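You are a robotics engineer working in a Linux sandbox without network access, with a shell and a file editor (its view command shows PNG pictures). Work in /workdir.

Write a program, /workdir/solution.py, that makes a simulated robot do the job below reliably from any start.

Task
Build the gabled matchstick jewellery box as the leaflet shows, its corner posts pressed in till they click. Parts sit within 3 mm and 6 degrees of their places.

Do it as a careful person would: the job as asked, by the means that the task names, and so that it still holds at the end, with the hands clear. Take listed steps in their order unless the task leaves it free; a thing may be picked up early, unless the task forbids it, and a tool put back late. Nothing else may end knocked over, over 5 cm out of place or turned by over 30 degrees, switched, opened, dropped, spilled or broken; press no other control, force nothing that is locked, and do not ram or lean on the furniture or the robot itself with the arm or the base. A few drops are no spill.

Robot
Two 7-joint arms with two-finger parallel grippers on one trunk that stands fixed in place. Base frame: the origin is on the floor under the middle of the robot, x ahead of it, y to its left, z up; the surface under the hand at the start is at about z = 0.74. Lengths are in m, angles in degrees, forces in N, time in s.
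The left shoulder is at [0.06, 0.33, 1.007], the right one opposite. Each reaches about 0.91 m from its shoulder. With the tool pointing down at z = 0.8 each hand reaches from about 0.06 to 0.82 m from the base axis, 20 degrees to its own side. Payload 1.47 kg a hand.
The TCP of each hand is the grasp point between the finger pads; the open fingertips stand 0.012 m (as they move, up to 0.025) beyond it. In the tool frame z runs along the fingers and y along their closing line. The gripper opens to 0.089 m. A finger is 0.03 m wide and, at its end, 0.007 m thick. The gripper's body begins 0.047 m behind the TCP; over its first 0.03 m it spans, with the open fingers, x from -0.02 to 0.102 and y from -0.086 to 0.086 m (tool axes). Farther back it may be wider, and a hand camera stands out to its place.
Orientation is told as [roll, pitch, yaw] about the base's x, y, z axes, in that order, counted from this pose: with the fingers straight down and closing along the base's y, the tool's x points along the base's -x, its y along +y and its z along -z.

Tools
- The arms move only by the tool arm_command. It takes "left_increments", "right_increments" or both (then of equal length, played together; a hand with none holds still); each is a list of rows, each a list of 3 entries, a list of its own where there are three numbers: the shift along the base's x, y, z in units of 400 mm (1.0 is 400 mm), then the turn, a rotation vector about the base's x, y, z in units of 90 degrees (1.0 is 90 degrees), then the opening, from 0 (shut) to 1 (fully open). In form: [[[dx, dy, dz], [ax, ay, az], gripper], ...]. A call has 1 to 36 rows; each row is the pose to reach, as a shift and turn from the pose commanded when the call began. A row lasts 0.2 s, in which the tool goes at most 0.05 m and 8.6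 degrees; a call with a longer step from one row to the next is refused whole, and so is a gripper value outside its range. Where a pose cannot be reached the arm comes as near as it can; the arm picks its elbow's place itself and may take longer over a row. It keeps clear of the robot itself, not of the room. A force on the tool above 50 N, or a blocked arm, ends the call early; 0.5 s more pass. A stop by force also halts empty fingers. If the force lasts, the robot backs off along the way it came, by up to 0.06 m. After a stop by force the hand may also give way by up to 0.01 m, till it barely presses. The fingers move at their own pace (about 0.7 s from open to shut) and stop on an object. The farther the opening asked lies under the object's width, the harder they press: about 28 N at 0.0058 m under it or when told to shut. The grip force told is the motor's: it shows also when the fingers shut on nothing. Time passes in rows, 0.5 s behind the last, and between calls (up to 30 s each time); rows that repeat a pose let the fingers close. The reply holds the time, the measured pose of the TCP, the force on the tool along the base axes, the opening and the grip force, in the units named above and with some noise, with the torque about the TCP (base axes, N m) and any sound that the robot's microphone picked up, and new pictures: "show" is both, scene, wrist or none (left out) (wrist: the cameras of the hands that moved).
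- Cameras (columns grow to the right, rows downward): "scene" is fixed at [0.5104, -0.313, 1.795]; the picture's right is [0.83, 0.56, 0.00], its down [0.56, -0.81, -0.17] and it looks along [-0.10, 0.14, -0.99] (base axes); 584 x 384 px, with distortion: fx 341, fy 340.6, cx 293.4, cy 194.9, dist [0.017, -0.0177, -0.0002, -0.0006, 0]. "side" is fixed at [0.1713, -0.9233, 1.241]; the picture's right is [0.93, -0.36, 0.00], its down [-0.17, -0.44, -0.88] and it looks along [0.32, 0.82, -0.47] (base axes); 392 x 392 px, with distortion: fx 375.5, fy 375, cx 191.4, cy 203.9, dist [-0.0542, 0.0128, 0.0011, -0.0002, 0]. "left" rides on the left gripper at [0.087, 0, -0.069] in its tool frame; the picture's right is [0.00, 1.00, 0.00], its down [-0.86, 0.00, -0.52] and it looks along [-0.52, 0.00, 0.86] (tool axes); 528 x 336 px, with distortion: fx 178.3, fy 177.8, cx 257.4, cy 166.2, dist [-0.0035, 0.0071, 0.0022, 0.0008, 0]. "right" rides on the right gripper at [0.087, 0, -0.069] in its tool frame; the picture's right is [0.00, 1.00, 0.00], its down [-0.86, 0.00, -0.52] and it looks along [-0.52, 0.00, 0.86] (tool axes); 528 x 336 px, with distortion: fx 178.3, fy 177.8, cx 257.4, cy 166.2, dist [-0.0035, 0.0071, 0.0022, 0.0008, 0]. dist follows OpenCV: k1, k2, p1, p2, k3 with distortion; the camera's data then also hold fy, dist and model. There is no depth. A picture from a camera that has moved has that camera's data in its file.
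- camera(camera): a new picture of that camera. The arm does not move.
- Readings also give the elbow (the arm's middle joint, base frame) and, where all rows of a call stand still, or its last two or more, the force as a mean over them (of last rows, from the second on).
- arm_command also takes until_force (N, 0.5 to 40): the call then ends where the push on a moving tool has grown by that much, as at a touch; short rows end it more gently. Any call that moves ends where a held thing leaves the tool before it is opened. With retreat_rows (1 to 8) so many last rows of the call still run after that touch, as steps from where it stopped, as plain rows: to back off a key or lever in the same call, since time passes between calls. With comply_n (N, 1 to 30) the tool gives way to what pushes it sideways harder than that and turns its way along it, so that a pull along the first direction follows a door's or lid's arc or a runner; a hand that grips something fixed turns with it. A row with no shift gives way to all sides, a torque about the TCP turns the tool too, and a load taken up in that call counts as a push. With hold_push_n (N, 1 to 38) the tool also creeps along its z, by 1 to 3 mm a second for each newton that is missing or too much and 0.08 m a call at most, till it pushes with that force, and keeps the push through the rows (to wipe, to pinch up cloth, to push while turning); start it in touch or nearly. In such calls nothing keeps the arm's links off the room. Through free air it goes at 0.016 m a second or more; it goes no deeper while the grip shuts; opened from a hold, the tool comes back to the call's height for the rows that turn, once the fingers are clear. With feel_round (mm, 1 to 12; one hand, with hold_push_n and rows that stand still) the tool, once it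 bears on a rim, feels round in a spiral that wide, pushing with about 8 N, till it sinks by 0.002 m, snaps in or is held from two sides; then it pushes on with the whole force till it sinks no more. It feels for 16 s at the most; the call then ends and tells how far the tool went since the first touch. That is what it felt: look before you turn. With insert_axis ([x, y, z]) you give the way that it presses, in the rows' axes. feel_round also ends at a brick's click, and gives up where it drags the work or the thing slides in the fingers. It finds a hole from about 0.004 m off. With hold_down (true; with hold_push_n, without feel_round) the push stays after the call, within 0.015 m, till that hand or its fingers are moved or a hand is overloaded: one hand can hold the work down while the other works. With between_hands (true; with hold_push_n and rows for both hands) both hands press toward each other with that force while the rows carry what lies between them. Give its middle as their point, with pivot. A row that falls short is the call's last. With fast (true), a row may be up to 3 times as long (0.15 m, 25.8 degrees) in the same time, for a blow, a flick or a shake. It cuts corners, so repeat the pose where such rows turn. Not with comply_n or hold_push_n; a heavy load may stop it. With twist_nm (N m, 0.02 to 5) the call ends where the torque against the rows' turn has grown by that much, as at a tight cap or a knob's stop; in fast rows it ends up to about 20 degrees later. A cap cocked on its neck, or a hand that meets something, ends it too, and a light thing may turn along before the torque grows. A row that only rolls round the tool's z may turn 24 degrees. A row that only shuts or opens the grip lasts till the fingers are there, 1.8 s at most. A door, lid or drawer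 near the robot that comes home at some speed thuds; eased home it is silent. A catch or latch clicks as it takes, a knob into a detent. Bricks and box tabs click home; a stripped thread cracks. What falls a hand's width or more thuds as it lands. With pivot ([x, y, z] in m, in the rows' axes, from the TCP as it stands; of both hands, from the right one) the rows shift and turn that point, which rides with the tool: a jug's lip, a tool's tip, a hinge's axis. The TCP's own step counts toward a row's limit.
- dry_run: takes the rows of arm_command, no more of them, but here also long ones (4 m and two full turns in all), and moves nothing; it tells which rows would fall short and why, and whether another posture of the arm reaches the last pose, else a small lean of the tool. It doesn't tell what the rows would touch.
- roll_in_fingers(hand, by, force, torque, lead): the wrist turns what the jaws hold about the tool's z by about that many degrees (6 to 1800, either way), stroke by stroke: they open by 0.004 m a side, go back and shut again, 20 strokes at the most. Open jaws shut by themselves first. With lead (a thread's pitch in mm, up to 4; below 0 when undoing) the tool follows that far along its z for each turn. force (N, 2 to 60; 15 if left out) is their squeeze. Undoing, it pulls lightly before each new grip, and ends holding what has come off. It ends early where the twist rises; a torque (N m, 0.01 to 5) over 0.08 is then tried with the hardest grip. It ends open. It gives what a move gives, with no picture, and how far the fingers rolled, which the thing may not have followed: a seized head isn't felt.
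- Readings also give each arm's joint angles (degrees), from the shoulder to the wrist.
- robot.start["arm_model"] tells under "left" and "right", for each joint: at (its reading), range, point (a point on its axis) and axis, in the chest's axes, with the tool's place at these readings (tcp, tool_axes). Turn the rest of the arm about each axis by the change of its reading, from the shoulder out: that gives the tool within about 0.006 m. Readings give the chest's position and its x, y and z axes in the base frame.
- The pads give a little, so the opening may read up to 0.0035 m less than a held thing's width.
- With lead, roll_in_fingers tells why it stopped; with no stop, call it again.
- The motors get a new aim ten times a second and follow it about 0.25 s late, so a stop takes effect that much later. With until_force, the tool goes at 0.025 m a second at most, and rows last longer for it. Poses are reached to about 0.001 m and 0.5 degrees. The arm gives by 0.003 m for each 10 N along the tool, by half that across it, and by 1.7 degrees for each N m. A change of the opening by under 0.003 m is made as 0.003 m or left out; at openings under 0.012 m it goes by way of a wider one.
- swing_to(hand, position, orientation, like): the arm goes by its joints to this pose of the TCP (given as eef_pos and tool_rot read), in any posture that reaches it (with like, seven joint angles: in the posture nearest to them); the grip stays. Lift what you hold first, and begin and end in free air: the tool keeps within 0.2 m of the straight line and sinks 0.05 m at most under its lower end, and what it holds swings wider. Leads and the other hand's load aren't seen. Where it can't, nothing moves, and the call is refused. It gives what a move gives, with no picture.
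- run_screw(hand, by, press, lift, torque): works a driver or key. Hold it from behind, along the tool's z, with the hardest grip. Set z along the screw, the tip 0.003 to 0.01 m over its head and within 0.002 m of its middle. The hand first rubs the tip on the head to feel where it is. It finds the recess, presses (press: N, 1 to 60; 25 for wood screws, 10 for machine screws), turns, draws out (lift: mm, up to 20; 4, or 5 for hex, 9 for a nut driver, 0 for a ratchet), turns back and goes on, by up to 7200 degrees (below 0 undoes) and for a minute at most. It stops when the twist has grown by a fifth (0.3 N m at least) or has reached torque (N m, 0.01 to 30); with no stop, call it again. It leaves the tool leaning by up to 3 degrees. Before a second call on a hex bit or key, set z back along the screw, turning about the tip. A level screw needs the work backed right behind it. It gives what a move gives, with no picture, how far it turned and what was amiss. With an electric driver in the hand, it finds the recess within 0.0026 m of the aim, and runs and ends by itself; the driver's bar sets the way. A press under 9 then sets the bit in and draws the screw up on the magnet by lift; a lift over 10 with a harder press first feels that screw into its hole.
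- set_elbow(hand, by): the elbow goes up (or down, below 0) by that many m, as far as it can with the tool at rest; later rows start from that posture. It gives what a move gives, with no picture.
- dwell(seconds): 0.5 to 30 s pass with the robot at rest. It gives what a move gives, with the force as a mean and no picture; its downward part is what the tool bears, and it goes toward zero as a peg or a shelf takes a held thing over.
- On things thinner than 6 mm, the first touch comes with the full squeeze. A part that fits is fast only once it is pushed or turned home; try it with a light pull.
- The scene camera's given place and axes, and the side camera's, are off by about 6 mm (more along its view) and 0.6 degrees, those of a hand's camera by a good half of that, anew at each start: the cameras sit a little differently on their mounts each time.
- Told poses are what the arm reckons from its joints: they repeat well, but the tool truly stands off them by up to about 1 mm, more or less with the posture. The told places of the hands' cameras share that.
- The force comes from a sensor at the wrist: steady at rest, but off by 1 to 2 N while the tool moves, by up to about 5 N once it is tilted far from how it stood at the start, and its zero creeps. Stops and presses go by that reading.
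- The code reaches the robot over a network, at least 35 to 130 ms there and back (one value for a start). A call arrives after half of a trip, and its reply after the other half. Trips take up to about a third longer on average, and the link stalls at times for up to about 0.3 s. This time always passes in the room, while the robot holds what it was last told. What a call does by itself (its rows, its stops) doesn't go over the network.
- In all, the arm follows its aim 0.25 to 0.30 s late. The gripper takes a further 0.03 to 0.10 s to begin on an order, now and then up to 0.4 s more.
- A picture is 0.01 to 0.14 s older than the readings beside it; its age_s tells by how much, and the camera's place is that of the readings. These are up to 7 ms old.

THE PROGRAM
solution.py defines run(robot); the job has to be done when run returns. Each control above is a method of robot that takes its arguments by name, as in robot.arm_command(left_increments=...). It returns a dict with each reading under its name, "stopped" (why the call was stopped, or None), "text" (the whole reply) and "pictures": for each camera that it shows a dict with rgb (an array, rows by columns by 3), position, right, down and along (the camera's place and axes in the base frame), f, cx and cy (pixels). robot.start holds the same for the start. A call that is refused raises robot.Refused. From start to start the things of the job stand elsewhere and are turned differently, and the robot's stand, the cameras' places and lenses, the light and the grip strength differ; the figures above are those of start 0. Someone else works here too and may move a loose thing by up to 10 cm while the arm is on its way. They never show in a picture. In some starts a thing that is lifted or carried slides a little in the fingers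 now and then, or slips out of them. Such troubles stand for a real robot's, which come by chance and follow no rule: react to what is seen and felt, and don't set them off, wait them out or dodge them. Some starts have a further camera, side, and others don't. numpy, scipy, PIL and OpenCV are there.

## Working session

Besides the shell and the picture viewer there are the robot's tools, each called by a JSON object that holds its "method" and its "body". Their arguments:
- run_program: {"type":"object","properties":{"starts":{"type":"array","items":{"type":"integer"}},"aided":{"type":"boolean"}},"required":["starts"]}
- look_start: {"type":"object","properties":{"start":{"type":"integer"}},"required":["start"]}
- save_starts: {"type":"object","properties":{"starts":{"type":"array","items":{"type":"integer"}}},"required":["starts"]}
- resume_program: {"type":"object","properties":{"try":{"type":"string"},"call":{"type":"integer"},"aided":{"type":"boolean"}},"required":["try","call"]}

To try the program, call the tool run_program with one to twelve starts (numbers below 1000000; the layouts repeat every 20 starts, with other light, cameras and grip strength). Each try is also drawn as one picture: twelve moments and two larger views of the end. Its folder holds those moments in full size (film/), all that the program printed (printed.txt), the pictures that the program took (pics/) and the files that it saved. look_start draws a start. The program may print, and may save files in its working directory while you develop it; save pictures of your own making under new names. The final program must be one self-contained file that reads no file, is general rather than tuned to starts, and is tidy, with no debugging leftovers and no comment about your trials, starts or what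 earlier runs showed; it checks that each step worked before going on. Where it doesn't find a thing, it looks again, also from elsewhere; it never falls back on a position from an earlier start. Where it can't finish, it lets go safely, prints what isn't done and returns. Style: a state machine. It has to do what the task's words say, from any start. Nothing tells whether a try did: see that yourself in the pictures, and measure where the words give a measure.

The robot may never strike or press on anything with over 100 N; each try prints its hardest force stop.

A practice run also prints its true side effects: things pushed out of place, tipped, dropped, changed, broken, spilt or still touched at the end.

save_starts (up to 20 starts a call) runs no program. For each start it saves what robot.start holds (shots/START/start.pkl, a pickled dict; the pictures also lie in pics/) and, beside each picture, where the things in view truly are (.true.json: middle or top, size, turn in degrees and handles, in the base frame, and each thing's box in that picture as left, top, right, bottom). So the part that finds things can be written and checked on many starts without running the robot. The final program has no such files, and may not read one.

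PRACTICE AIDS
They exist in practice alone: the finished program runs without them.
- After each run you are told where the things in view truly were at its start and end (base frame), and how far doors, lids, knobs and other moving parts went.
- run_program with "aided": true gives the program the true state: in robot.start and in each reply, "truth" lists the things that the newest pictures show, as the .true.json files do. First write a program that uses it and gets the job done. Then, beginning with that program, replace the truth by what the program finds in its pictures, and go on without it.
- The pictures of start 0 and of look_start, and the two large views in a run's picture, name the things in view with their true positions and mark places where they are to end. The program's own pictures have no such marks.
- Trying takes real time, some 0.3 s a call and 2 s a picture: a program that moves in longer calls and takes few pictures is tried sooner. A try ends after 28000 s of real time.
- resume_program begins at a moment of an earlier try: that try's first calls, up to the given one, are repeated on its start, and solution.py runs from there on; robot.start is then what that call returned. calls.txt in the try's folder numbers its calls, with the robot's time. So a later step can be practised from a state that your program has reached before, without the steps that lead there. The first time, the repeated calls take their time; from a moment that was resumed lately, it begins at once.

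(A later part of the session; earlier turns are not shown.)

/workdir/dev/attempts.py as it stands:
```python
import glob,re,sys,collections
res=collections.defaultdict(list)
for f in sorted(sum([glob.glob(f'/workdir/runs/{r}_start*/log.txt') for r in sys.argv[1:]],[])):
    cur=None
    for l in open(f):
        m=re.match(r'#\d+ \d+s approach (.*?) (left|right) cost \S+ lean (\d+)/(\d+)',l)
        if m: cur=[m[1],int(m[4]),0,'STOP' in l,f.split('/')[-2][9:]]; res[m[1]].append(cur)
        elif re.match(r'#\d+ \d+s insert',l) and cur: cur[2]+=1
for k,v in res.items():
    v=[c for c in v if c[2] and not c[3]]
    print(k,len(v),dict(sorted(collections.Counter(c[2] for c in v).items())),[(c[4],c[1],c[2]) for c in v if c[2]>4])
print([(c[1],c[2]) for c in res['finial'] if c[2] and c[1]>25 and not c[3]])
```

```bash
cd /workdir && cat src/20_parts.py; cat dev/lg.sh; cat dev/boxdrops.py; cat /tmp/case.py
```

```text
# --------------------------------------------------------------------------
# The kit. Each part is drawn as it sits in the box, with y along the box.
# --------------------------------------------------------------------------

class Kind(Shape):
    """A sort of part.

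    likes:   rotation vectors that, about its middle, leave it the same
    twins:   moves after which it looks much the same, but is not
    rests:   rotation vectors that lay it as it can lie, the usual way first
    pinches: where the fingers can take it: closing axis, the solid they press on, a point to aim at,
             and the frame of these if it is not the part's own
    stroke:  how far it goes straight down into its seat
    """

    def __init__(self, name, solids, likes=(), twins=(), rests=(), pinches=(), stroke=0.0, rack=None):
        super().__init__(solids, spacing=3.0)
        self.name, self.stroke, self.rack = name, stroke, rack
        self.pinches = [(*pinch, np.eye(4))[:4] for pinch in pinches]
        self.likes = np.array([pose(self.middle - turn(v) @ self.middle, turn(v)) for v in [(0, 0, 0), *likes]])
        self.twins = np.array([np.eye(4), *twins])
        self.rests = [turn(v) for v in [(0, 0, 0), *rests]]


class Part(Body):
    def __init__(self, kind, frame):
        super().__init__(kind, frame)
        self.kind = kind
        self.vague = False
        self.seat = None

    @property
    def flat(self):
        """Whether it lies level, the usual way up."""
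        return (self.pose @ self.kind.likes)[:, 2, 2].max() > 0.998

    @property
    def level(self):
        """Whether it lies level on any of its sides."""
        return max((self.pose @ self.kind.likes)[:, 2, :3].dot(rest[2]).max() for rest in self.kind.rests) > 0.998


def rack(length, slot, width, height):
    return Shape(repeated([box(length + 5, (slot, width), (0, height), BEECH),
                           box((length + 0.7, length + 5), slot, (0, height), BEECH)], 180))


def base_kind():
    body = (-16, 0)
    ends = [box(58.7, (85.2, 96.1), body, WOOD), box(37.3, (74.8, 85.2), body, WOOD),
            box(25.5, (64.6, 74.8), body, WOOD), box(25.5, (22.4, 29.3), body, WOOD),
            box(60.3, (96.1, 97.7), (-3.5, -0.4), RED), box(60.3, (96.1, 97.7), (-16, -3.5), WOOD),
            box(58.7, (74.8, 85.2), (-16, -9.5), DARK), box(36.4, (98.3, 110.3), (-16, -7), BEECH)]
    sides = [box((25.5, 58.7), 74.8, body, WOOD), *mirrored([box((47.7, 58.7), (74.8, 85.2), body, WOOD)], 1),
             box((58.7, 60.3), 96.1, (-3.5, -0.4), RED), box((58.7, 60.3), 96.1, (-16, -3.5), WOOD),
             box((60.7, 72.6), 58.8, (-16, -7), BEECH)]
    return Kind("base", repeated(ends + sides, 180) + [box(25.5, 64.6, (-16, -10), WOOD)], likes=[EZ * 180])


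def post_kind():
    corner = (3.25, 8.9)
    solids = repeated([box(corner, corner, (0, 71.3), WOOD), box(corner, corner, (71.3, 74.2), RED)], 90, 180, 270)
    solids += [box(5, 5, (0, 73.4), WALNUT), box(5, 5, (73.4, 74.4), BEECH), box(4.85, 4.85, (-7.8, 0), WALNUT),
               Solid(*[[(s, s, z), (-s, s, z), (-s, -s, z), (s, -s, z)] for s, z in ((4.85, -7.8), (3.7, -9))], WALNUT)]
    return Kind("post", solids, likes=[EZ * 90, EZ * 180, EZ * 270], rests=[EX * 90],
                pinches=[(0, box(9, 9, (0, 72), WOOD), (0, 0, 52))], stroke=9,
                rack=Shape([box(14.3, 26, (-10, 0), BEECH)]))


def wall_kind(name, length):
    solids = [box(length, 2.5, zs, paint) for zs, paint in (((0, 3), RED), ((3, 71.6), WOOD), ((71.6, 74.6), RED))]
    face, whole = box(length, 2.5, (3, 72), WOOD), box(length, 2.5, (0, 74.6), WOOD)
    pinches = [(1, face, (x * length, 0, 58)) for x in (0, 0.3, 0.6)] + [(1, face, (length - 8, 0, z)) for z in (37, 60)]
    pinches += [(2, whole, (0, 0, 37))]
    pinches += [(2, whole, (35, 0, 37))] if length > 40 else [(0, whole, (0, 0, z)) for z in (37, 54)]
    return Kind(name, solids, likes=[EX * 180, EY * 180, EZ * 180], rests=[EX * 90], pinches=pinches, stroke=75,
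                rack=rack(length, 3.2, 9.3, 11.7))


def dish_kind():
    solids = [box(22.7, 14.7, (0, 1), WOOD), box(22.7, 14.7, (1, 8.2), BLUE)]
    for zs, paint in (((0, 20.6), WOOD), ((20.6, 23.5), BLUE)):
        solids += repeated([box((22.7, 24.9), 16.9, zs, paint), box(22.7, (14.7, 16.9), zs, paint)], 180)
    body = box(25, 17, (0, 23), WOOD)
    return Kind("dish", solids, likes=[EZ * 180], rests=[EX * 90, EY * 90, EX * 180],
                pinches=[(0, body, (0, 0, 16)), (1, body, (0, 0, 16))], stroke=10)


def cushion_kind():
    body = box(25, 22, (0, 19.8), WALNUT)
    return Kind("cushion", [body, box(22.5, 19.5, (19.8, 22.4), VELVET)], likes=[EZ * 180],
                rests=[EX * 90, EY * 90, EX * 180], pinches=[(0, body, (0, 0, 16)), (1, body, (0, 0, 16))], stroke=10)


def lid_kind():
    handle = box(7, 27.5, (5, 32.7), BEECH)
    halves = [box((64, 65.7), 98.3, (0, 10), WOOD), box((65.7, 67.9), 98.3, (0, 8), WOOD),
              box((65.7, 67.9), 98.3, (8, 10.9), RED),
              box(30, (64.8, 68.7), (5, 12.5), BEECH), box(30, (79.1, 83), (5, 12.5), BEECH)]
    return Kind("lid", [box(64, 98.3, (0, 5), WOOD), box(39.2, 70.2, (-4, 0), WOOD), handle] + repeated(halves, 180),
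                likes=[EZ * 180], rests=[EY * 155], stroke=4,
                pinches=[(0, handle, (0, 0, 20)), (2, box((62, 68), 60, (0, 10.5), WOOD), (64, 0, 5.2))])


def gable_kind():
    fan = (1.9, 4.6)
    backing = [(-56.2, 0), (56.2, 0), (56.2, 2.8), (0, 42.3), (-56.2, 2.8)]
    solids = [prism([(-63.4, 0), (63.4, 0), (63.4, 6.5), (0, 50.8), (-63.4, 6.5)], 1, fan, WOOD),
              prism(backing, 1, (-4.6, 1.9), WOOD),
              *mirrored([prism([(63.4, 6.5), (63.4, 9), (0, 53.3), (0, 50.8)], 1, fan, RED)], 0)]
    pinches = [(1, prism(backing, 1, (-4.7, 4.7), WOOD), (x, 0, 28 - abs(x) / 3)) for x in (0, 30, -30)]
    pinches += [(2, box(8, 4.7, (0, height), WOOD), (0, 0, height / 2)) for height in (53, 42)]
    return Kind("gable", solids, twins=[placed(y=6.5, yaw=180)], rests=[EX * 90, EX * -90], pinches=pinches,
                stroke=7.5, rack=rack(63.4, 5.2, 11.3, 8.9))


def roof_kind():
    dormer = prism([(18.6, 4.9), (6.7, 21.5), (-19.5, 4.9)], 1, (-11.9, 11.9), WOOD)
    solids = [box(32.8, 74.3, (0, 4.9), WOOD), dormer, box((4.2, 7.7), 11.9, (20, 22.2), RED),
              *mirrored([box((32.8, 36.1), 74.3, (0, 4.9), RED)], 0)]
    pinches = [(1, dormer, (3, 0, 12))] + [(0, box(36, 74, (0, 4.9), WOOD), (0, y, 2.5)) for y in (0, 45, -45)]
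    twins = [placed(yaw=180), pose(EZ * 4.9, turn(EX * 180)), pose(EZ * 4.9, turn(EY * 180))]
    return Kind("roof panel", solids, twins=twins, rests=[EX * 166, EX * -166], pinches=pinches, stroke=9)


def ridge_kind():
    fin, blade = box(3.5, 73.6, (8.8, 24.7), WOOD), box((-7, 2.3), 73, 1.7, WOOD)
    halves = [prism([(1.5, 8.5), (9.8, 2.7), (9.8, 6.1), (1.5, 11.9)], 1, (-73.6, 73.6), WOOD),
              prism([(9.8, 2.7), (11.8, 1.8), (11.8, 4.7), (9.8, 6.1)], 1, (-73.6, 73.6), RED),
              box((9.5, 9.8), 0.15, (0.3, 0.6), WOOD), cone((2.5, 2.5), (24.7, 34.7), BEECH, (0, 58))]
    pinches = [(0, fin, (0, y, 19)) for y in (0, 30)]
    pinches += [(2, blade, (-3, y, 0), pose((9.8, 0, 4), turn(EY * 35))) for y in (30, -30)]
    return Kind("ridge", [fin] + repeated(halves, 180), likes=[EZ * 180], rests=[EY * 107], pinches=pinches, stroke=6)


def finial_kind():
    outline = [(7.9, 0), (7.9, 10.6), (5.7, 14.3), (6.1, 16.9), (1, 23)]
    solids = [cone(*zip(*pair), RED) for pair in zip(outline, outline[1:])]
    return Kind("finial", solids, likes=[EZ * yaw for yaw in range(15, 360, 15)], rests=[EX * 90],
                pinches=[(1, box(2, 7.8, (1, 10.6), RED), (0, 0, 7)), (2, box(2, 2, (0, 23), RED), (0, 0, 11.5))],
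                stroke=10)


BASE, POST, DISH, CUSHION, LID = base_kind(), post_kind(), dish_kind(), cushion_kind(), lid_kind()
LONG_WALL, END_WALL = wall_kind("long wall", 74.4), wall_kind("end wall", 36.9)
GABLE, ROOF, RIDGE, FINIAL = gable_kind(), roof_kind(), ridge_kind(), finial_kind()


class Seat:
    """The place of a part on the part that carries it."""

    def __init__(self, kind, carrier, place):
        self.kind, self.carrier, self.place = kind, carrier, place

    @property
    def step(self):
        return next(number for number, seats in enumerate(LEAFLET) if self in seats)


def pair(kind, carrier, place):
    return [Seat(kind, carrier, placed(yaw=yaw) @ place) for yaw in (0, 180)]


LEAFLET = (pair(POST, BASE, placed(42.5, 80)) + pair(POST, BASE, placed(42.5, -80)),
           pair(DISH, BASE, placed(0, 47, -10)) + [Seat(CUSHION, BASE, placed(0, 0, -10))],
           pair(LONG_WALL, BASE, placed(42.5, 0, 0, 90)),
           pair(END_WALL, BASE, placed(0, 80)),
           [Seat(LID, BASE, placed(z=75))],
           pair(GABLE, LID, placed(0, 73.9, 5)),
           pair(ROOF, LID, pose((30.5, 0, 26.3), turn(EY * 35))),
           [Seat(RIDGE, LID, placed(z=44.9))],
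           pair(FINIAL, RIDGE, placed(0, 58, 24.7)))

TABLE_HEIGHT, BOARD_HEIGHT = 740.0, 751.0
PLAIN_BOARD = Shape([box(160, 410, (-1, 0), GREEN), box(160, 410, (-11, -1), WOOD)], spacing=8.0)
BOARD = Shape(PLAIN_BOARD.solids, [[(x, -400, 0), (x, 400, 0)] for x in range(-150, 151, 20)]
              + [[(-150, y, 0), (150, y, 0)] for y in range(-400, 401, 20)], spacing=8.0)
TABLE_TOP = Shape([box((-200, 600), 620, (-40, -11), TABLE)])
LEAFLET_SPACE = Shape([prism([(190, 0), (190, 20), (330, 260), (480, 260), (480, 0)], 1, (-400, 400), NOTHING)])
OFF_TABLE = Shape([box((-700, -195), 1000, (-11, 20), NOTHING),
                   *mirrored([box(700, (590, 1000), (-11, 20), NOTHING)], 1)])
UNSEEN_SPACE = Shape([box(220, 480, (0, 100), NOTHING)])


#!/bin/bash
# lg.sh RUN fromcall [lines]: the log in brief
awk -v n=$2 '/^#/{c=substr($1,2)+0} c>=n' /workdir/runs/$1/log.txt | grep -v "insert\|carrier\|measure\|align\|width\|stops so far: .*'\]$\|rss\| choose $\|press\|release\| carry $\| grasp $\| recover $\| verify $" | sed -e 's/np.float64//g' -e 's/shift \[[^]]*\]//' -e 's/  */ /g' | cut -c1-${W:-170} | head -${3:-30}
# dev only (after drops.py): lets a few parts fall over the box
MOST_HITCHES, MOST_SURVEYS = 40, 8
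_ODDS = {POST: 0.12, DISH: 0.2, CUSHION: 0.3, LONG_WALL: 0.35, END_WALL: 0.35, LID: 0.4, GABLE: 0.35, ROOF: 0.3, RIDGE: 0.5, FINIAL: 0.2}
_ODDS.update(globals().get('ODDS', {}))
def _carry3(self):
    j = self.job
    if not hasattr(j, 'diced') and j.seat is not None:
        j.diced = True
        n = _TRUTH.setdefault('drops', {}).get(j.part.kind, 0)
        if not _TRUTH.get('just') is j.seat and _RNG.random() < _ODDS[j.part.kind] / (1 + 2 * n):
            _TRUTH['drops'][j.part.kind] = n + 1; _TRUTH['just'] = j.seat
            _ARM.update(hand=j.hand, left=1e9, near=_RNG.uniform(0, 110), goal=(j.goal @ inverse(j.hand.in_hand))[:2, 3])
    try: return _carry0(self)
    finally: _ARM.clear()
def _swing3(self, goal, joints):
    if _ARM.get('hand') is self and self.load:
        qs = np.linspace(self.joints, joints, 30); tools = self.chain.forward(qs)[0]
        ks = np.flatnonzero(np.linalg.norm(tools[:, :2, 3] - _ARM['goal'], axis=1) < max(_ARM['near'], 4))
        if len(ks):
            k = max(ks[0], 1)
            _swing0(self, tools[k], qs[k])
            _let_fall(self, tools[min(k + 3, 29)])
    return _swing0(self, goal, joints)
_carry3.__name__ = 'carry'
Builder.carry, Hand.glide, Hand.swing = _carry3, _glide0, _swing3
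exec(open('/workdir/dev/replay.py').read())
def survey_views(run,n):
    """state after the survey at call n, with its calibrated views"""
    sts=states(run); k=[i for i,s in enumerate(sts) if s==(n,'survey')][0]
    end=[s for s in sts[k+1:] if s[0]>n][0]
    b=state(run,*end); w=b.world
    fs=[f for c,f in shots(run).items() if n<c<=end[0] and 'scene' not in f]
    views={h:[] for h in w.hands}
    for f in fs:
        hs,vs=views_at(b,[f]); views[hs[0]].append(vs[0])
    for h in w.hands:
        for v in views[h]: v.hands=[Body(gripper(0).from_camera, v.told@inverse(h.camera))]
    return b, w.calibrate(views)
def inspect_views(run,n):
    sts=states(run); k=[i for i,s in enumerate(sts) if s==(n,'inspect')][0]
    end=[s for s in sts[k+1:] if s[0]>n][0]
    b=state(run,*end); w=b.world; vs=[]
    for c,f in shots(run).items():
        if n<c<=end[0] and 'scene' not in f:
            (h,),(v,)=views_at(b,[f]); v.hands=[Body(gripper(0).from_camera, v.told@inverse(h.camera))]; vs.append(v)
    w.locate(vs); return b,vs
def crop(v,p,r=60,s=4):
    c=v.pixels(v.project(np.array(p,float))[0]); x,y=np.clip(c-r,0,np.array(v.rgb.shape[1::-1])-2*r).astype(int)
    return cv2.resize(v.rgb[y:y+2*r,x:x+2*r].astype(np.uint8)[:,:,::-1],None,fx=s,fy=s,interpolation=cv2.INTER_CUBIC)
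```

```bash
cd /workdir && python3 dev/attempts.py 029 030 2>&1 | tail -40
```

```text
post 64 {1: 63, 2: 1} []
dish 27 {1: 27} []
cushion 14 {1: 14} []
long wall 22 {1: 11, 2: 4, 3: 2, 4: 1, 8: 1, 10: 1, 13: 1, 16: 1} [('109', 0, 10), ('110', 0, 8), ('116', 0, 13), ('78', 61, 16)]
end wall 20 {1: 15, 2: 1, 3: 2, 5: 2} [('109', 0, 5), ('112', 0, 5)]
lid 10 {1: 10} []
gable 20 {1: 15, 2: 3, 3: 1, 7: 1} [('115', 10, 7)]
roof panel 20 {1: 18, 2: 1, 7: 1} [('112', 5, 7)]
ridge 9 {1: 9} []
finial 18 {1: 17, 7: 1} [('69', 0, 7)]
[(50, 1), (80, 1), (50, 1)]
```

```bash
cd /workdir && cat dev/attempts.py; python3 dev/attempts.py 030; for s in 78; do grep -n "Hitch\|Not done\|dropp\|DROP" runs/030_start$s/printed.txt | head -40; done
```

```text
import glob,re,sys,collections
res=collections.defaultdict(list)
for f in sorted(sum([glob.glob(f'/workdir/runs/{r}_start*/log.txt') for r in sys.argv[1:]],[])):
    cur=None
    for l in open(f):
        m=re.match(r'#\d+ \d+s approach (.*?) (left|right) cost \S+ lean (\d+)/(\d+)',l)
        if m: cur=[m[1],int(m[4]),0,'STOP' in l,f.split('/')[-2][9:]]; res[m[1]].append(cur)
        elif re.match(r'#\d+ \d+s insert',l) and cur: cur[2]+=1
for k,v in res.items():
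    v=[c for c in v if c[2] and not c[3]]
    print(k,len(v),dict(sorted(collections.Counter(c[2] for c in v).items())),[(c[4],c[1],c[2]) for c in v if c[2]>4])
print([(c[1],c[2]) for c in res['finial'] if c[2] and c[1]>25 and not c[3]])
post 32 {1: 31, 2: 1} []
dish 11 {1: 11} []
cushion 6 {1: 6} []
long wall 6 {1: 3, 2: 2, 16: 1} [('78', 61, 16)]
end wall 4 {1: 2, 3: 2} []
lid 2 {1: 2} []
gable 4 {1: 3, 2: 1} []
roof panel 4 {1: 4} []
ridge 1 {1: 1} []
finial 2 {1: 1, 7: 1} [('69', 0, 7)]
[]
1:Hitch: the post met something over its place.
2:Hitch: the post met something over its place.
3:Hitch: the post met something over its place.
4:Hitch: the long wall has left the fingers.
5:Hitch: the long wall did not go in.
6:Not done: long wall, end wall, end wall, lid, gable, gable, roof panel, roof panel, ridge, finial, finial
```

```bash
cd /workdir && grep -n "did not go in" runs/030_start78/log.txt; grep -n "Hitch\|INJ\|inject\|fall" runs/030_start78/log.txt | head -30; wc -l runs/030_start78/log.txt
```

```text
448:    HITCH the long wall did not go in
8:    INJECT drop of post at [645. -68. 837.] moving [ 10. -23.   0.]
227:    INJECT drop of long wall at [665. -17. 926.] moving [-4. -9.  3.]
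489 runs/030_start78/log.txt
```

```bash
cd /workdir && sed -n 225,300p runs/030_start78/log.txt | cut -c1-210; echo ...; sed -n 440,489p runs/030_start78/log.txt | cut -c1-210
```

```text
    width 5.1000000000000005 5.0
#563 1994s carry 
    INJECT drop of long wall at [665. -17. 926.] moving [-4. -9.  3.]
    HITCH the long wall has left the fingers
#567 2002s recover 
#571 2006s inspect 
#590 2065s choose 
#590 2094s approach long wall left cost 0.8 lean 10/10 w 5 open 21/21 at [630. 245. 788.] to [661. -25. 767.]
    pick long wall share 0.90 col 0.96 off [ 0.12 -0.06  0.  ] [-0.    0.   -0.15] shift [-0.13  0.43  0.39] true-seen [-0.  -0.3 -0.3] tilt 0 040_pick.jpg
#596 2129s grasp 
    width 5.1000000000000005 5.0
#599 2139s carry 
#613 2170s align watchers 2
    slid [-0.92  0.    5.15  0.    0.    0.  ] 0.8289156626506025 False (np.float64(-27.25), np.float64(0.26506024096385544)) 300.05
    measure share 0.85 n 355 slide [-0.9 -0.4 -0.2  0.8  0.3  0.4] off [-0.45  0.57 84.49] [-0.33 -1.07  0.01] true-seen [-0.1 -0.   0.1] tilt 0 041_measure.jpg
    carrier (np.float64(0.8180473372781065), 553)
    measure share 0.82 n 339 slide [-0.7 -0.4 -0.5  0.8  0.3  0.3] off [-0.13 -0.37 77.54] [0.11 0.09 0.09] true-seen [-0.5  0.   0. ] tilt 1 042_measure.jpg
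    carrier (np.float64(0.8129395218002813), 578)
#625 2193s insert 
    insert h 73.84 F [-0.1  0.2  0.1] M [-0.03 -0.02  0.01] lat [-0.29 -0.59]
    insert h 72.94 F [-0.3  0.7  1.7] M [-0.07  0.   -0.02] lat [ 0.21 -0.52]
    insert h 69.54 F [0.1 0.2 0. ] M [ 0.02 -0.05  0.  ] lat [ 0.01 -0.18]
    insert h 3.94 F [ 0.4 -0.1  0. ] M [ 0.01 -0.03 -0.02] lat [ 0.17 -0.07]
    insert h 1.54 F [0.2 0.  0. ] M [-0.02 -0.04 -0.01] lat [-0.06 -0.27]
    insert h -0.16 F [-1.4  0.9  3.2] M [ 0.02 -0.01 -0.02] lat [-0.03 -0.27]
#631 2219s release 
#634 2224s verify 
    verify long wall share 0.97 col 0.00 off [ 0.75 -0.28 -0.88] [ 0.05 -1.68  0.19] shift [ 0.37 -1.02 -0.26] true-seen [-1.3 -0.1  0.4] tilt 0 043_verify.jpg
#637 2230s choose 
#637 2254s drag 
#637 2262s shove 
    shove right long wall [719.63  22.53 754.09] [ 0. 90.  0.] [ 0.    0.34 -0.94]
      #647 arm_command stopped in row 6 (right hand): the force on the tool changed by as muc []
#648 2328s inspect 
#665 2388s choose 
#665 2421s drag 
#665 2433s shove 
#665 2461s inspect 
#681 2528s choose 
#681 2555s drag 
#681 2566s shove 
    shove right long wall [720.6   22.57 753.39] [  0. 105.   0.] [ 0.    0.34 -0.94]
      #689 arm_command stopped in row 7 (right hand): the force on the tool changed by as muc []
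#690 2636s inspect 
#705 2676s choose 
#705 2697s drag 
#705 2703s shove 
#705 2718s inspect 
#718 2771s choose 
#718 2792s drag 
#718 2801s shove 
    shove right long wall [720.61  22.6  753.53] [  0. 105.   0.] [ 0.    0.34 -0.94]
      #726 arm_command stopped in row 7 (right hand): the force on the tool changed by as muc []
#727 2858s inspect 
#744 2900s choose 
#744 2920s drag 
#744 2923s shove 
#744 2933s inspect 
#756 2996s choose 
#756 3019s drag 
#756 3025s shove 
    shove right long wall [720.48  22.67 753.46] [ 0. 90.  0.] [ 0.    0.34 -0.94]
      #764 arm_command stopped in row 7 (right hand): the force on the tool changed by as muc []
#765 3083s inspect 
#780 3118s choose 
#780 3131s drag 
#780 3136s shove 
#780 3145s inspect 
#796 3210s choose 
#796 3239s drag 
#796 3247s shove 
    shove right long wall [720.59  22.43 753.36] [  0. 105.   0.] [ 0.    0.34 -0.94]
      #804 arm_command stopped in row 7 (right hand): the force on the tool changed by as muc []
#805 3302s inspect 
#821 3343s choose 
#821 3356s drag 
...
#1144 4492s align watchers 2
    measure share 0.81 n 361 slide [ 0.1  0.4 -0.2  0.2  0.   0. ] off [ 1.66  0.83 78.71] [0.15 0.14 0.06] true-seen [-0.6  0.4 -0.2] tilt 0 062_measure.jpg
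    carrier (np.float64(0.9431988041853513), 631)
    measure share 0.77 n 343 slide [ 0.2  0.5  0.3  0.2  0.  -0.1] off [ 0.77 -2.05 77.25] [-0.31 -0.45  0.12] true-seen [-0.6  0.  -0.7] tilt 1 063_measure.jpg
    carrier (np.float64(0.930780559646539), 632)
#1156 4518s insert 
    insert h 74.50 F [0.  1.1 1. ] M [-0.01 -0.03  0.02] lat [ 1.09 -1.48]
    insert h 73.71 F [-0.3  1.8  3.8] M [-0.18  0.    0.  ] lat [ 0.99 -1.62]
    HITCH the long wall did not go in
#1159 4527s recover 
#1162 4531s carry 
      REFUSED swing_to it found no way there; nothing moved
#1179 4575s align watchers 2
    measure share 0.84 n 338 slide [ 0.5 -0.1  0.5 -0.1  0.4  0.4] off [-0.94 -2.39 19.95] [ 0.06  0.58 -0.07] true-seen [ 1.7 -0.8 -0.2] tilt 34 064_measure.jpg
    carrier (np.float64(0.7839080459770115), 341)
    measure share 0.87 n 337 slide [ 0.3 -0.1  0.2 -0.1  0.3  0.5] off [ 0.06  0.13 15.07] [ 0.16  0.06 -0.15] true-seen [ 1.7 -0.3 -0.3] tilt 34 065_measure.jpg
    carrier (np.float64(0.7940503432494279), 347)
#1187 4593s insert 
    insert h 10.48 F [ 0.1 -0.1  0. ] M [0.   0.01 0.  ] lat [ 0.2 -0. ]
    insert h 8.48 F [ 0.  -0.1  0.3] M [-0.02  0.02  0.01] lat [ 0.11 -0.11]
    insert h 6.17 F [-0.2 -0.1  0.4] M [-0.02  0.01 -0.02] lat [ 0.02 -0.01]
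    insert h 2.58 F [-0.1  0.1  0.4] M [-0.05  0.02 -0.02] lat [ 0.23 -0.01]
    insert h -0.62 F [ 0.  -0.2  0.3] M [-0.02  0.02  0.  ] lat [ 0.14 -0.32]
    insert h -3.82 F [0.1 0.  0.2] M [-0.02  0.03  0.  ] lat [ 0.42 -0.04]
    insert h -5.92 F [ 0.  -0.1  0.2] M [-0.02  0.02  0.  ] lat [ 0.36 -0.12]
#1194 4606s release 
      #1195 arm_command  ['heard: thud, thud']
#1196 4611s inspect 
#1209 4650s survey 
#1260 4762s choose 
#1260 4762s inspect 
#1271 4825s survey 
#1320 4974s choose 
#1320 4974s survey 
#1370 5122s choose 
#1370 5122s survey 
#1421 5218s choose 
#1421 5218s inspect 
#1433 5285s survey 
#1482 5449s choose 
#1482 5449s survey 
#1532 5617s choose 
#1532 5617s inspect 
#1543 5706s survey 
#1593 5817s choose 
#1593 5817s inspect 
#1606 5881s survey 
#1606 5881s give_up 
#1606 5881s finish 
END #1607 5904s left ['long wall', 'end wall', 'end wall', 'lid', 'gable', 'gable', 'roof panel', 'roof panel', 'ridge', 'finial', 'finial']
```

```bash
cd /workdir && sed -n 300,440p runs/030_start78/log.txt | grep -v " choose $\| drag $\| shove $\|carrier" | cut -c1-190 | head -120
```

```text
#821 3372s inspect 
    shove right long wall [720.58  22.56 753.54] [  0. 105.   0.] [ 0.    0.34 -0.94]
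#846 3530s inspect 
    drags left long wall [747.75 111.06 748.56] [-19.85 101.72   0.  ] [0.  0.  7.5] [ 0.16 -0.05 -0.99] 80
      #867 arm_command stopped in row 6 (left hand): the force on the tool changed by as much []
    drag True [ 1.7 -0.2  4.2] [ 1.41 -0.14  0.72]
    drag True [ 3.1 -0.3  4.8] [ 0.9  -0.24  1.14]
    drag True [-0.1 -1.2  5.5] [-1.45 -1.26  1.35]
    drag True [ 0.  -0.7  4.9] [-0.36  0.74  1.37]
#873 3637s inspect 
    drags left long wall [725.8  207.04 750.51] [  0. 124.   0.] [0. 0. 0.] [ 0.1 -0.  -1. ] 80
      #893 arm_command stopped in row 6 (left hand): the force on the tool changed by as much []
    drag True [ 2.3 -0.9  5. ] [ 1.43 -1.6  -0.77]
    drag True [ 1.6 -2.1  5. ] [-0.17 -1.5  -0.39]
    drag True [ 0.3 -2.2  5.6] [-0.27  0.4  -0.42]
    drag True [ 1.7 -1.9  4.3] [-0.16 -0.   -0.34]
#899 3741s inspect 
    drags left long wall [723.69 327.76 749.91] [-12. 112.   0.] [0. 0. 0.] [ 0.1   0.01 -1.  ] 80
      #921 arm_command stopped in row 6 (left hand): the force on the tool changed by as much []
    drag True [ 2.1 -1.3  4.5] [ 0.73 -2.29  0.41]
    drag True [ 0.7 -2.   5.4] [ 0.71 -0.49  0.28]
      #925 arm_command stopped in row 8 (left hand): the force on the tool changed by as much []
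    drag False [0.7 0.  0.7] [-0.1   1.2   3.17]
#926 3840s inspect 
#939 3880s approach long wall left cost 10.8 lean 7/61 w 75 open 91/93 at [715. 409. 750.] to [577. -26. 767.] RELAY
    pick long wall share 0.99 col 0.88 off [-0.07 -0.12 -0.26] [-0.17 -1.16  0.34] shift [0.32 1.07 0.19] true-seen [-0.2 -0.4  0.9] tilt 91 044_pick.jpg
#944 3903s grasp 
    width 75.30000000000001 74.6
#947 3912s hand_over 
    width 5.7 5.0
#969 3954s carry 
      #986 SWINGDEV left [  49.   -0.    0.  151. -118.   65.  110.] [  32.   -0.   17.  151. -119.   65.  110.]
#987 4022s align watchers 2
    slid [-2.2   0.65  0.07 -0.67  0.36 -0.29] 0.47789473684210526 False (0, 0) 103.39999999999999
    measure share 0.60 n 288 slide [-0.   1.3  0.2 -0.6  0.3  0.1] off [ 1.69 -2.01 88.98] [ 0.53 -0.96  0.99] true-seen [-0.7  0.2 -0.4] tilt 0 045_measure.jpg
    slid [ 0.23  1.36  0.37 -0.5   0.27 -0.11] 0.498220640569395 False (np.float64(121.15), np.float64(0.45565217391304347)) 141.10000000000002
    measure share 0.69 n 347 slide [-0.1  0.8  0.2  0.1  0.1 -0.4] off [ 0.85  0.24 77.16] [0.16 0.34 0.51] true-seen [-1.7  0.9  0.4] tilt 1 046_measure.jpg
#999 4046s insert 
    insert h 74.30 F [0.1 0.4 1.4] M [-0.11  0.    0.01] lat [ 0.43 -0.02]
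    insert h 73.92 F [0.  0.4 3.5] M [-0.23  0.01  0.01] lat [ 0.43 -0.05]
#1002 4054s align watchers 2
    measure share 0.62 n 367 slide [-0.1  1.   0.1  0.2  0.1 -0.3] off [-0.16 -0.22 78.21] [-0.11  0.06 -0.08] true-seen [-1.6  0.2  0.4] tilt 1 047_measure.jpg
#1006 4090s insert 
    insert h 74.31 F [-0.1  0.   0.2] M [-0.02 -0.03  0.  ] lat [0.4  0.28]
    insert h 74.12 F [-0.6  0.   3.5] M [-0.13  0.    0.  ] lat [0.49 0.26]
#1009 4099s align watchers 2
    measure share 0.80 n 335 slide [ 0.1  0.8  0.   0.4 -0.  -0.1] off [ 0.15  0.4  78.33] [-0.16  0.24 -0.35] true-seen [-0.9  0.6  0.2] tilt 1 048_measure.jpg
#1016 4113s insert 
    insert h 73.72 F [0.3 0.1 0.8] M [-0.07 -0.02  0.04] lat [0.67 0.17]
    insert h 72.14 F [ 1.4 -0.1  2. ] M [-0.15 -0.08  0.12] lat [1.39 0.04]
#1019 4122s align watchers 2
    measure share 0.78 n 324 slide [ 0.1  0.8  0.2  0.4 -0.  -0.2] off [ 0.5   0.03 79.42] [ 0.1  -0.09 -0.09] true-seen [-1.2 -0.   0.1] tilt 1 049_measure.jpg
#1026 4139s insert 
    insert h 74.32 F [0.1 0.3 1.8] M [-0.15  0.01  0.  ] lat [-0.37 -0.44]
#1028 4145s align watchers 2
    slid [-0.23  1.14  0.08  0.03  0.19 -0.54] 0.6111111111111112 False (np.float64(202.3), np.float64(0.5599284436493739)) 239.20000000000002
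    measure share 0.79 n 333 slide [ 0.1  0.4  0.   0.3 -0.2 -0.1] off [ 0.32 -0.32 79.02] [0.17 0.51 0.35] true-seen [-2.   0.3  0.5] tilt 1 050_measure.jpg
#1035 4160s insert 
    insert h 74.37 F [-0.2 -0.8  0.8] M [ 0.06 -0.01  0.03] lat [1.73 0.84]
    insert h 74.06 F [-0.6 -1.4  3.3] M [0.11 0.01 0.08] lat [2.04 0.76]
#1038 4170s align watchers 2
    measure share 0.76 n 318 slide [ 0.2  0.4  0.3  0.3 -0.1 -0.2] off [ 1.27  0.47 78.29] [ 0.01 -0.23  0.24] true-seen [-1.9  0.5  0.3] tilt 1 051_measure.jpg
#1045 4184s insert 
    insert h 74.00 F [-0.1 -0.2  0.6] M [-0.01 -0.02  0.  ] lat [ 0.72 -0.96]
    insert h 73.72 F [-0.2  0.1  3. ] M [-0.18  0.04 -0.02] lat [ 0.92 -0.89]
#1048 4192s carry 
#1053 4201s align watchers 2
    measure share 0.78 n 389 slide [-0.   0.1  0.2  0.5 -0.2  0.1] off [ 0.38 -0.92 78.81] [-0.09 -0.16 -0.1 ] true-seen [-1.   1.2  0.7] tilt 1 052_measure.jpg
#1058 4240s insert 
    insert h 73.63 F [ 0.5 -0.1  1.5] M [-0.07 -0.02  0.04] lat [ 1.09 -0.42]
    insert h 73.22 F [-0.1 -0.4  3.9] M [-0.05  0.    0.12] lat [ 1.31 -0.19]
#1061 4250s align watchers 2
    measure share 0.79 n 395 slide [ 0.2 -0.2  0.   0.5 -0.2  0.1] off [ 1.04 -0.12 78.52] [-0.09 -0.09 -0.16] true-seen [-1.8  0.4  0. ] tilt 1 053_measure.jpg
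#1068 4266s insert 
    insert h 73.34 F [-0.4  0.   1. ] M [0.03 0.03 0.03] lat [1.86 0.6 ]
    insert h 73.03 F [-0.8 -0.9  3.1] M [0.12 0.08 0.09] lat [2.07 0.84]
#1071 4274s align watchers 2
    measure share 0.77 n 390 slide [-0.1 -0.2  0.1  0.6 -0.1  0.1] off [ 2.32 -0.06 78.48] [ 0.45  0.45 -0.09] true-seen [-0.9  0.4  0.1] tilt 1 054_measure.jpg
#1077 4286s insert 
    insert h 74.05 F [0.2 0.  0.6] M [-0.06  0.05 -0.02] lat [ 0.27 -0.87]
    insert h 73.66 F [-0.4 -0.1  3.3] M [-0.18  0.03 -0.02] lat [ 0.26 -0.81]
#1080 4294s align watchers 2
    measure share 0.81 n 403 slide [ 0.2  0.1  0.3  0.5 -0.4  0.2] off [-0.19 -0.7  78.18] [-0.25 -0.2  -0.17] true-seen [-1.5  1.1  0.4] tilt 1 055_measure.jpg
#1085 4304s insert 
    insert h 73.46 F [0.2 0.1 1. ] M [-0.09 -0.05  0.05] lat [ 1.86 -1.41]
    insert h 72.94 F [-0.2 -0.4  3. ] M [-0.04  0.    0.14] lat [ 1.96 -0.98]
#1088 4313s align watchers 2
    measure share 0.81 n 404 slide [ 0.6 -0.1 -0.   0.6 -0.4  0.1] off [ 1.85 -0.61 78.25] [ 0.25  0.01 -0.19] true-seen [-1.5  0.   0.3] tilt 0 056_measure.jpg
#1095 4328s insert 
    insert h 73.69 F [-0.3 -0.1  0.2] M [ 0.   -0.02  0.  ] lat [-0.06 -0.35]
    insert h 73.32 F [-0.6 -0.1  3.2] M [-0.23  0.04 -0.03] lat [ 0.13 -0.3 ]
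#1098 4336s align watchers 2
    measure share 0.81 n 405 slide [ 0.2 -0.2  0.1  0.5 -0.3  0.1] off [ 0.03 -0.4  78.87] [-0.21 -0.13 -0.19] true-seen [-0.7  0.8  0.7] tilt 1 057_measure.jpg
#1102 4381s insert 
    insert h 74.04 F [-0.2  0.   0.3] M [0.03 0.01 0.  ] lat [2.23 0.02]
    insert h 73.01 F [-1.2  0.3  3. ] M [0.2  0.05 0.07] lat [2.14 0.28]
#1105 4391s carry 
#1111 4407s align watchers 2
    slid [ 0.8  -0.51 -1.    0.93 -1.1   0.54] 0.8291571753986332 False (0, 0) 318.25
    measure share 0.83 n 364 slide [ 0.  -0.3 -0.1  0.2 -0.   0.2] off [ 1.12 -0.06 79.85] [-0.77  0.61 -0.71] true-seen [ 0.1  0.2 -0.3] tilt 1 058_measure.jpg
    slid [ 1.7  -0.99  3.07  0.29 -1.39  0.51] 0.826879271070615 False (0, 0) 316.79999999999995
    measure share 0.84 n 365 slide [-0.  -0.1 -0.1  0.   0.   0.1] off [-1.04 -0.8  74.44] [-1.4  -0.07 -0.37] true-seen [ 0.2 -0.2 -0.9] tilt 1 059_measure.jpg
    measure share 0.81 n 362 slide [-0.   0.5  0.1  0.1  0.  -0. ] off [-0.24 -0.36 77.48] [-0.09  0.08  0.33] true-seen [-0.6  0.4 -1. ] tilt 0 060_measure.jpg
#1131 4460s insert 
    insert h 73.87 F [0.1 0.  0.1] M [-0.01 -0.01  0.01] lat [-0.1   0.42]
    insert h 72.86 F [-0.3 -1.1  2.9] M [0.09 0.04 0.03] lat [0.22 0.16]
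#1134 4469s align watchers 2
    measure share 0.81 n 361 slide [ 0.   0.2  0.2  0.1  0.  -0. ] off [-0.13 -0.21 78.96] [0.22 0.04 0.1 ] true-seen [ 0.2  0.3 -0.4] tilt 1 061_measure.jpg
#1141 4483s insert 
    insert h 73.87 F [ 0.1 -0.3  0.1] M [ 0.03  0.   -0.01] lat [1.35 0.7 ]
    insert h 73.76 F [-0.9 -1.   3.3] M [ 0.03  0.09 -0.02] lat [1.44 0.72]
#1144 4492s align watchers 2
```

```bash
cd /workdir && ls runs/030_start78/*.jpg | sed -n 40,70p; cat dev/show.py
```

```text
runs/030_start78/040_pick.jpg
runs/030_start78/041_measure.jpg
runs/030_start78/042_measure.jpg
runs/030_start78/043_verify.jpg
runs/030_start78/044_pick.jpg
runs/030_start78/045_measure.jpg
runs/030_start78/046_measure.jpg
runs/030_start78/047_measure.jpg
runs/030_start78/048_measure.jpg
runs/030_start78/049_measure.jpg
runs/030_start78/050_measure.jpg
runs/030_start78/051_measure.jpg
runs/030_start78/052_measure.jpg
runs/030_start78/053_measure.jpg
runs/030_start78/054_measure.jpg
runs/030_start78/055_measure.jpg
runs/030_start78/056_measure.jpg
runs/030_start78/057_measure.jpg
runs/030_start78/058_measure.jpg
runs/030_start78/059_measure.jpg
runs/030_start78/060_measure.jpg
runs/030_start78/061_measure.jpg
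runs/030_start78/062_measure.jpg
runs/030_start78/063_measure.jpg
runs/030_start78/064_measure.jpg
runs/030_start78/065_measure.jpg
# show.py RUN CALL [CALL...]: the pictures taken up to these calls, with the believed loose parts drawn in
exec(open('/workdir/dev/replay.py').read())
run=sys.argv[1]; sh=shots(run); ims=[]
for a in sys.argv[2:]:
    k=max(k for k in sh if k<=int(a)); print(k,sh[k])
    ims.append(cv2.resize(cv2.imread(sh[k]),None,fx=float(os.environ.get('S',1.5)),fy=float(os.environ.get('S',1.5)),interpolation=cv2.INTER_CUBIC))
tile(ims,2)
```

```bash
cd /workdir && python3 - <<'E'
import cv2,numpy as np
a=[cv2.imread(f'runs/030_start78/{n}_measure.jpg') for n in ('050','061')]
print([x.shape for x in a])
cv2.imwrite('v/a.png',np.vstack(a))
E
```

```text
[(500, 1200, 3), (500, 1200, 3)]
```

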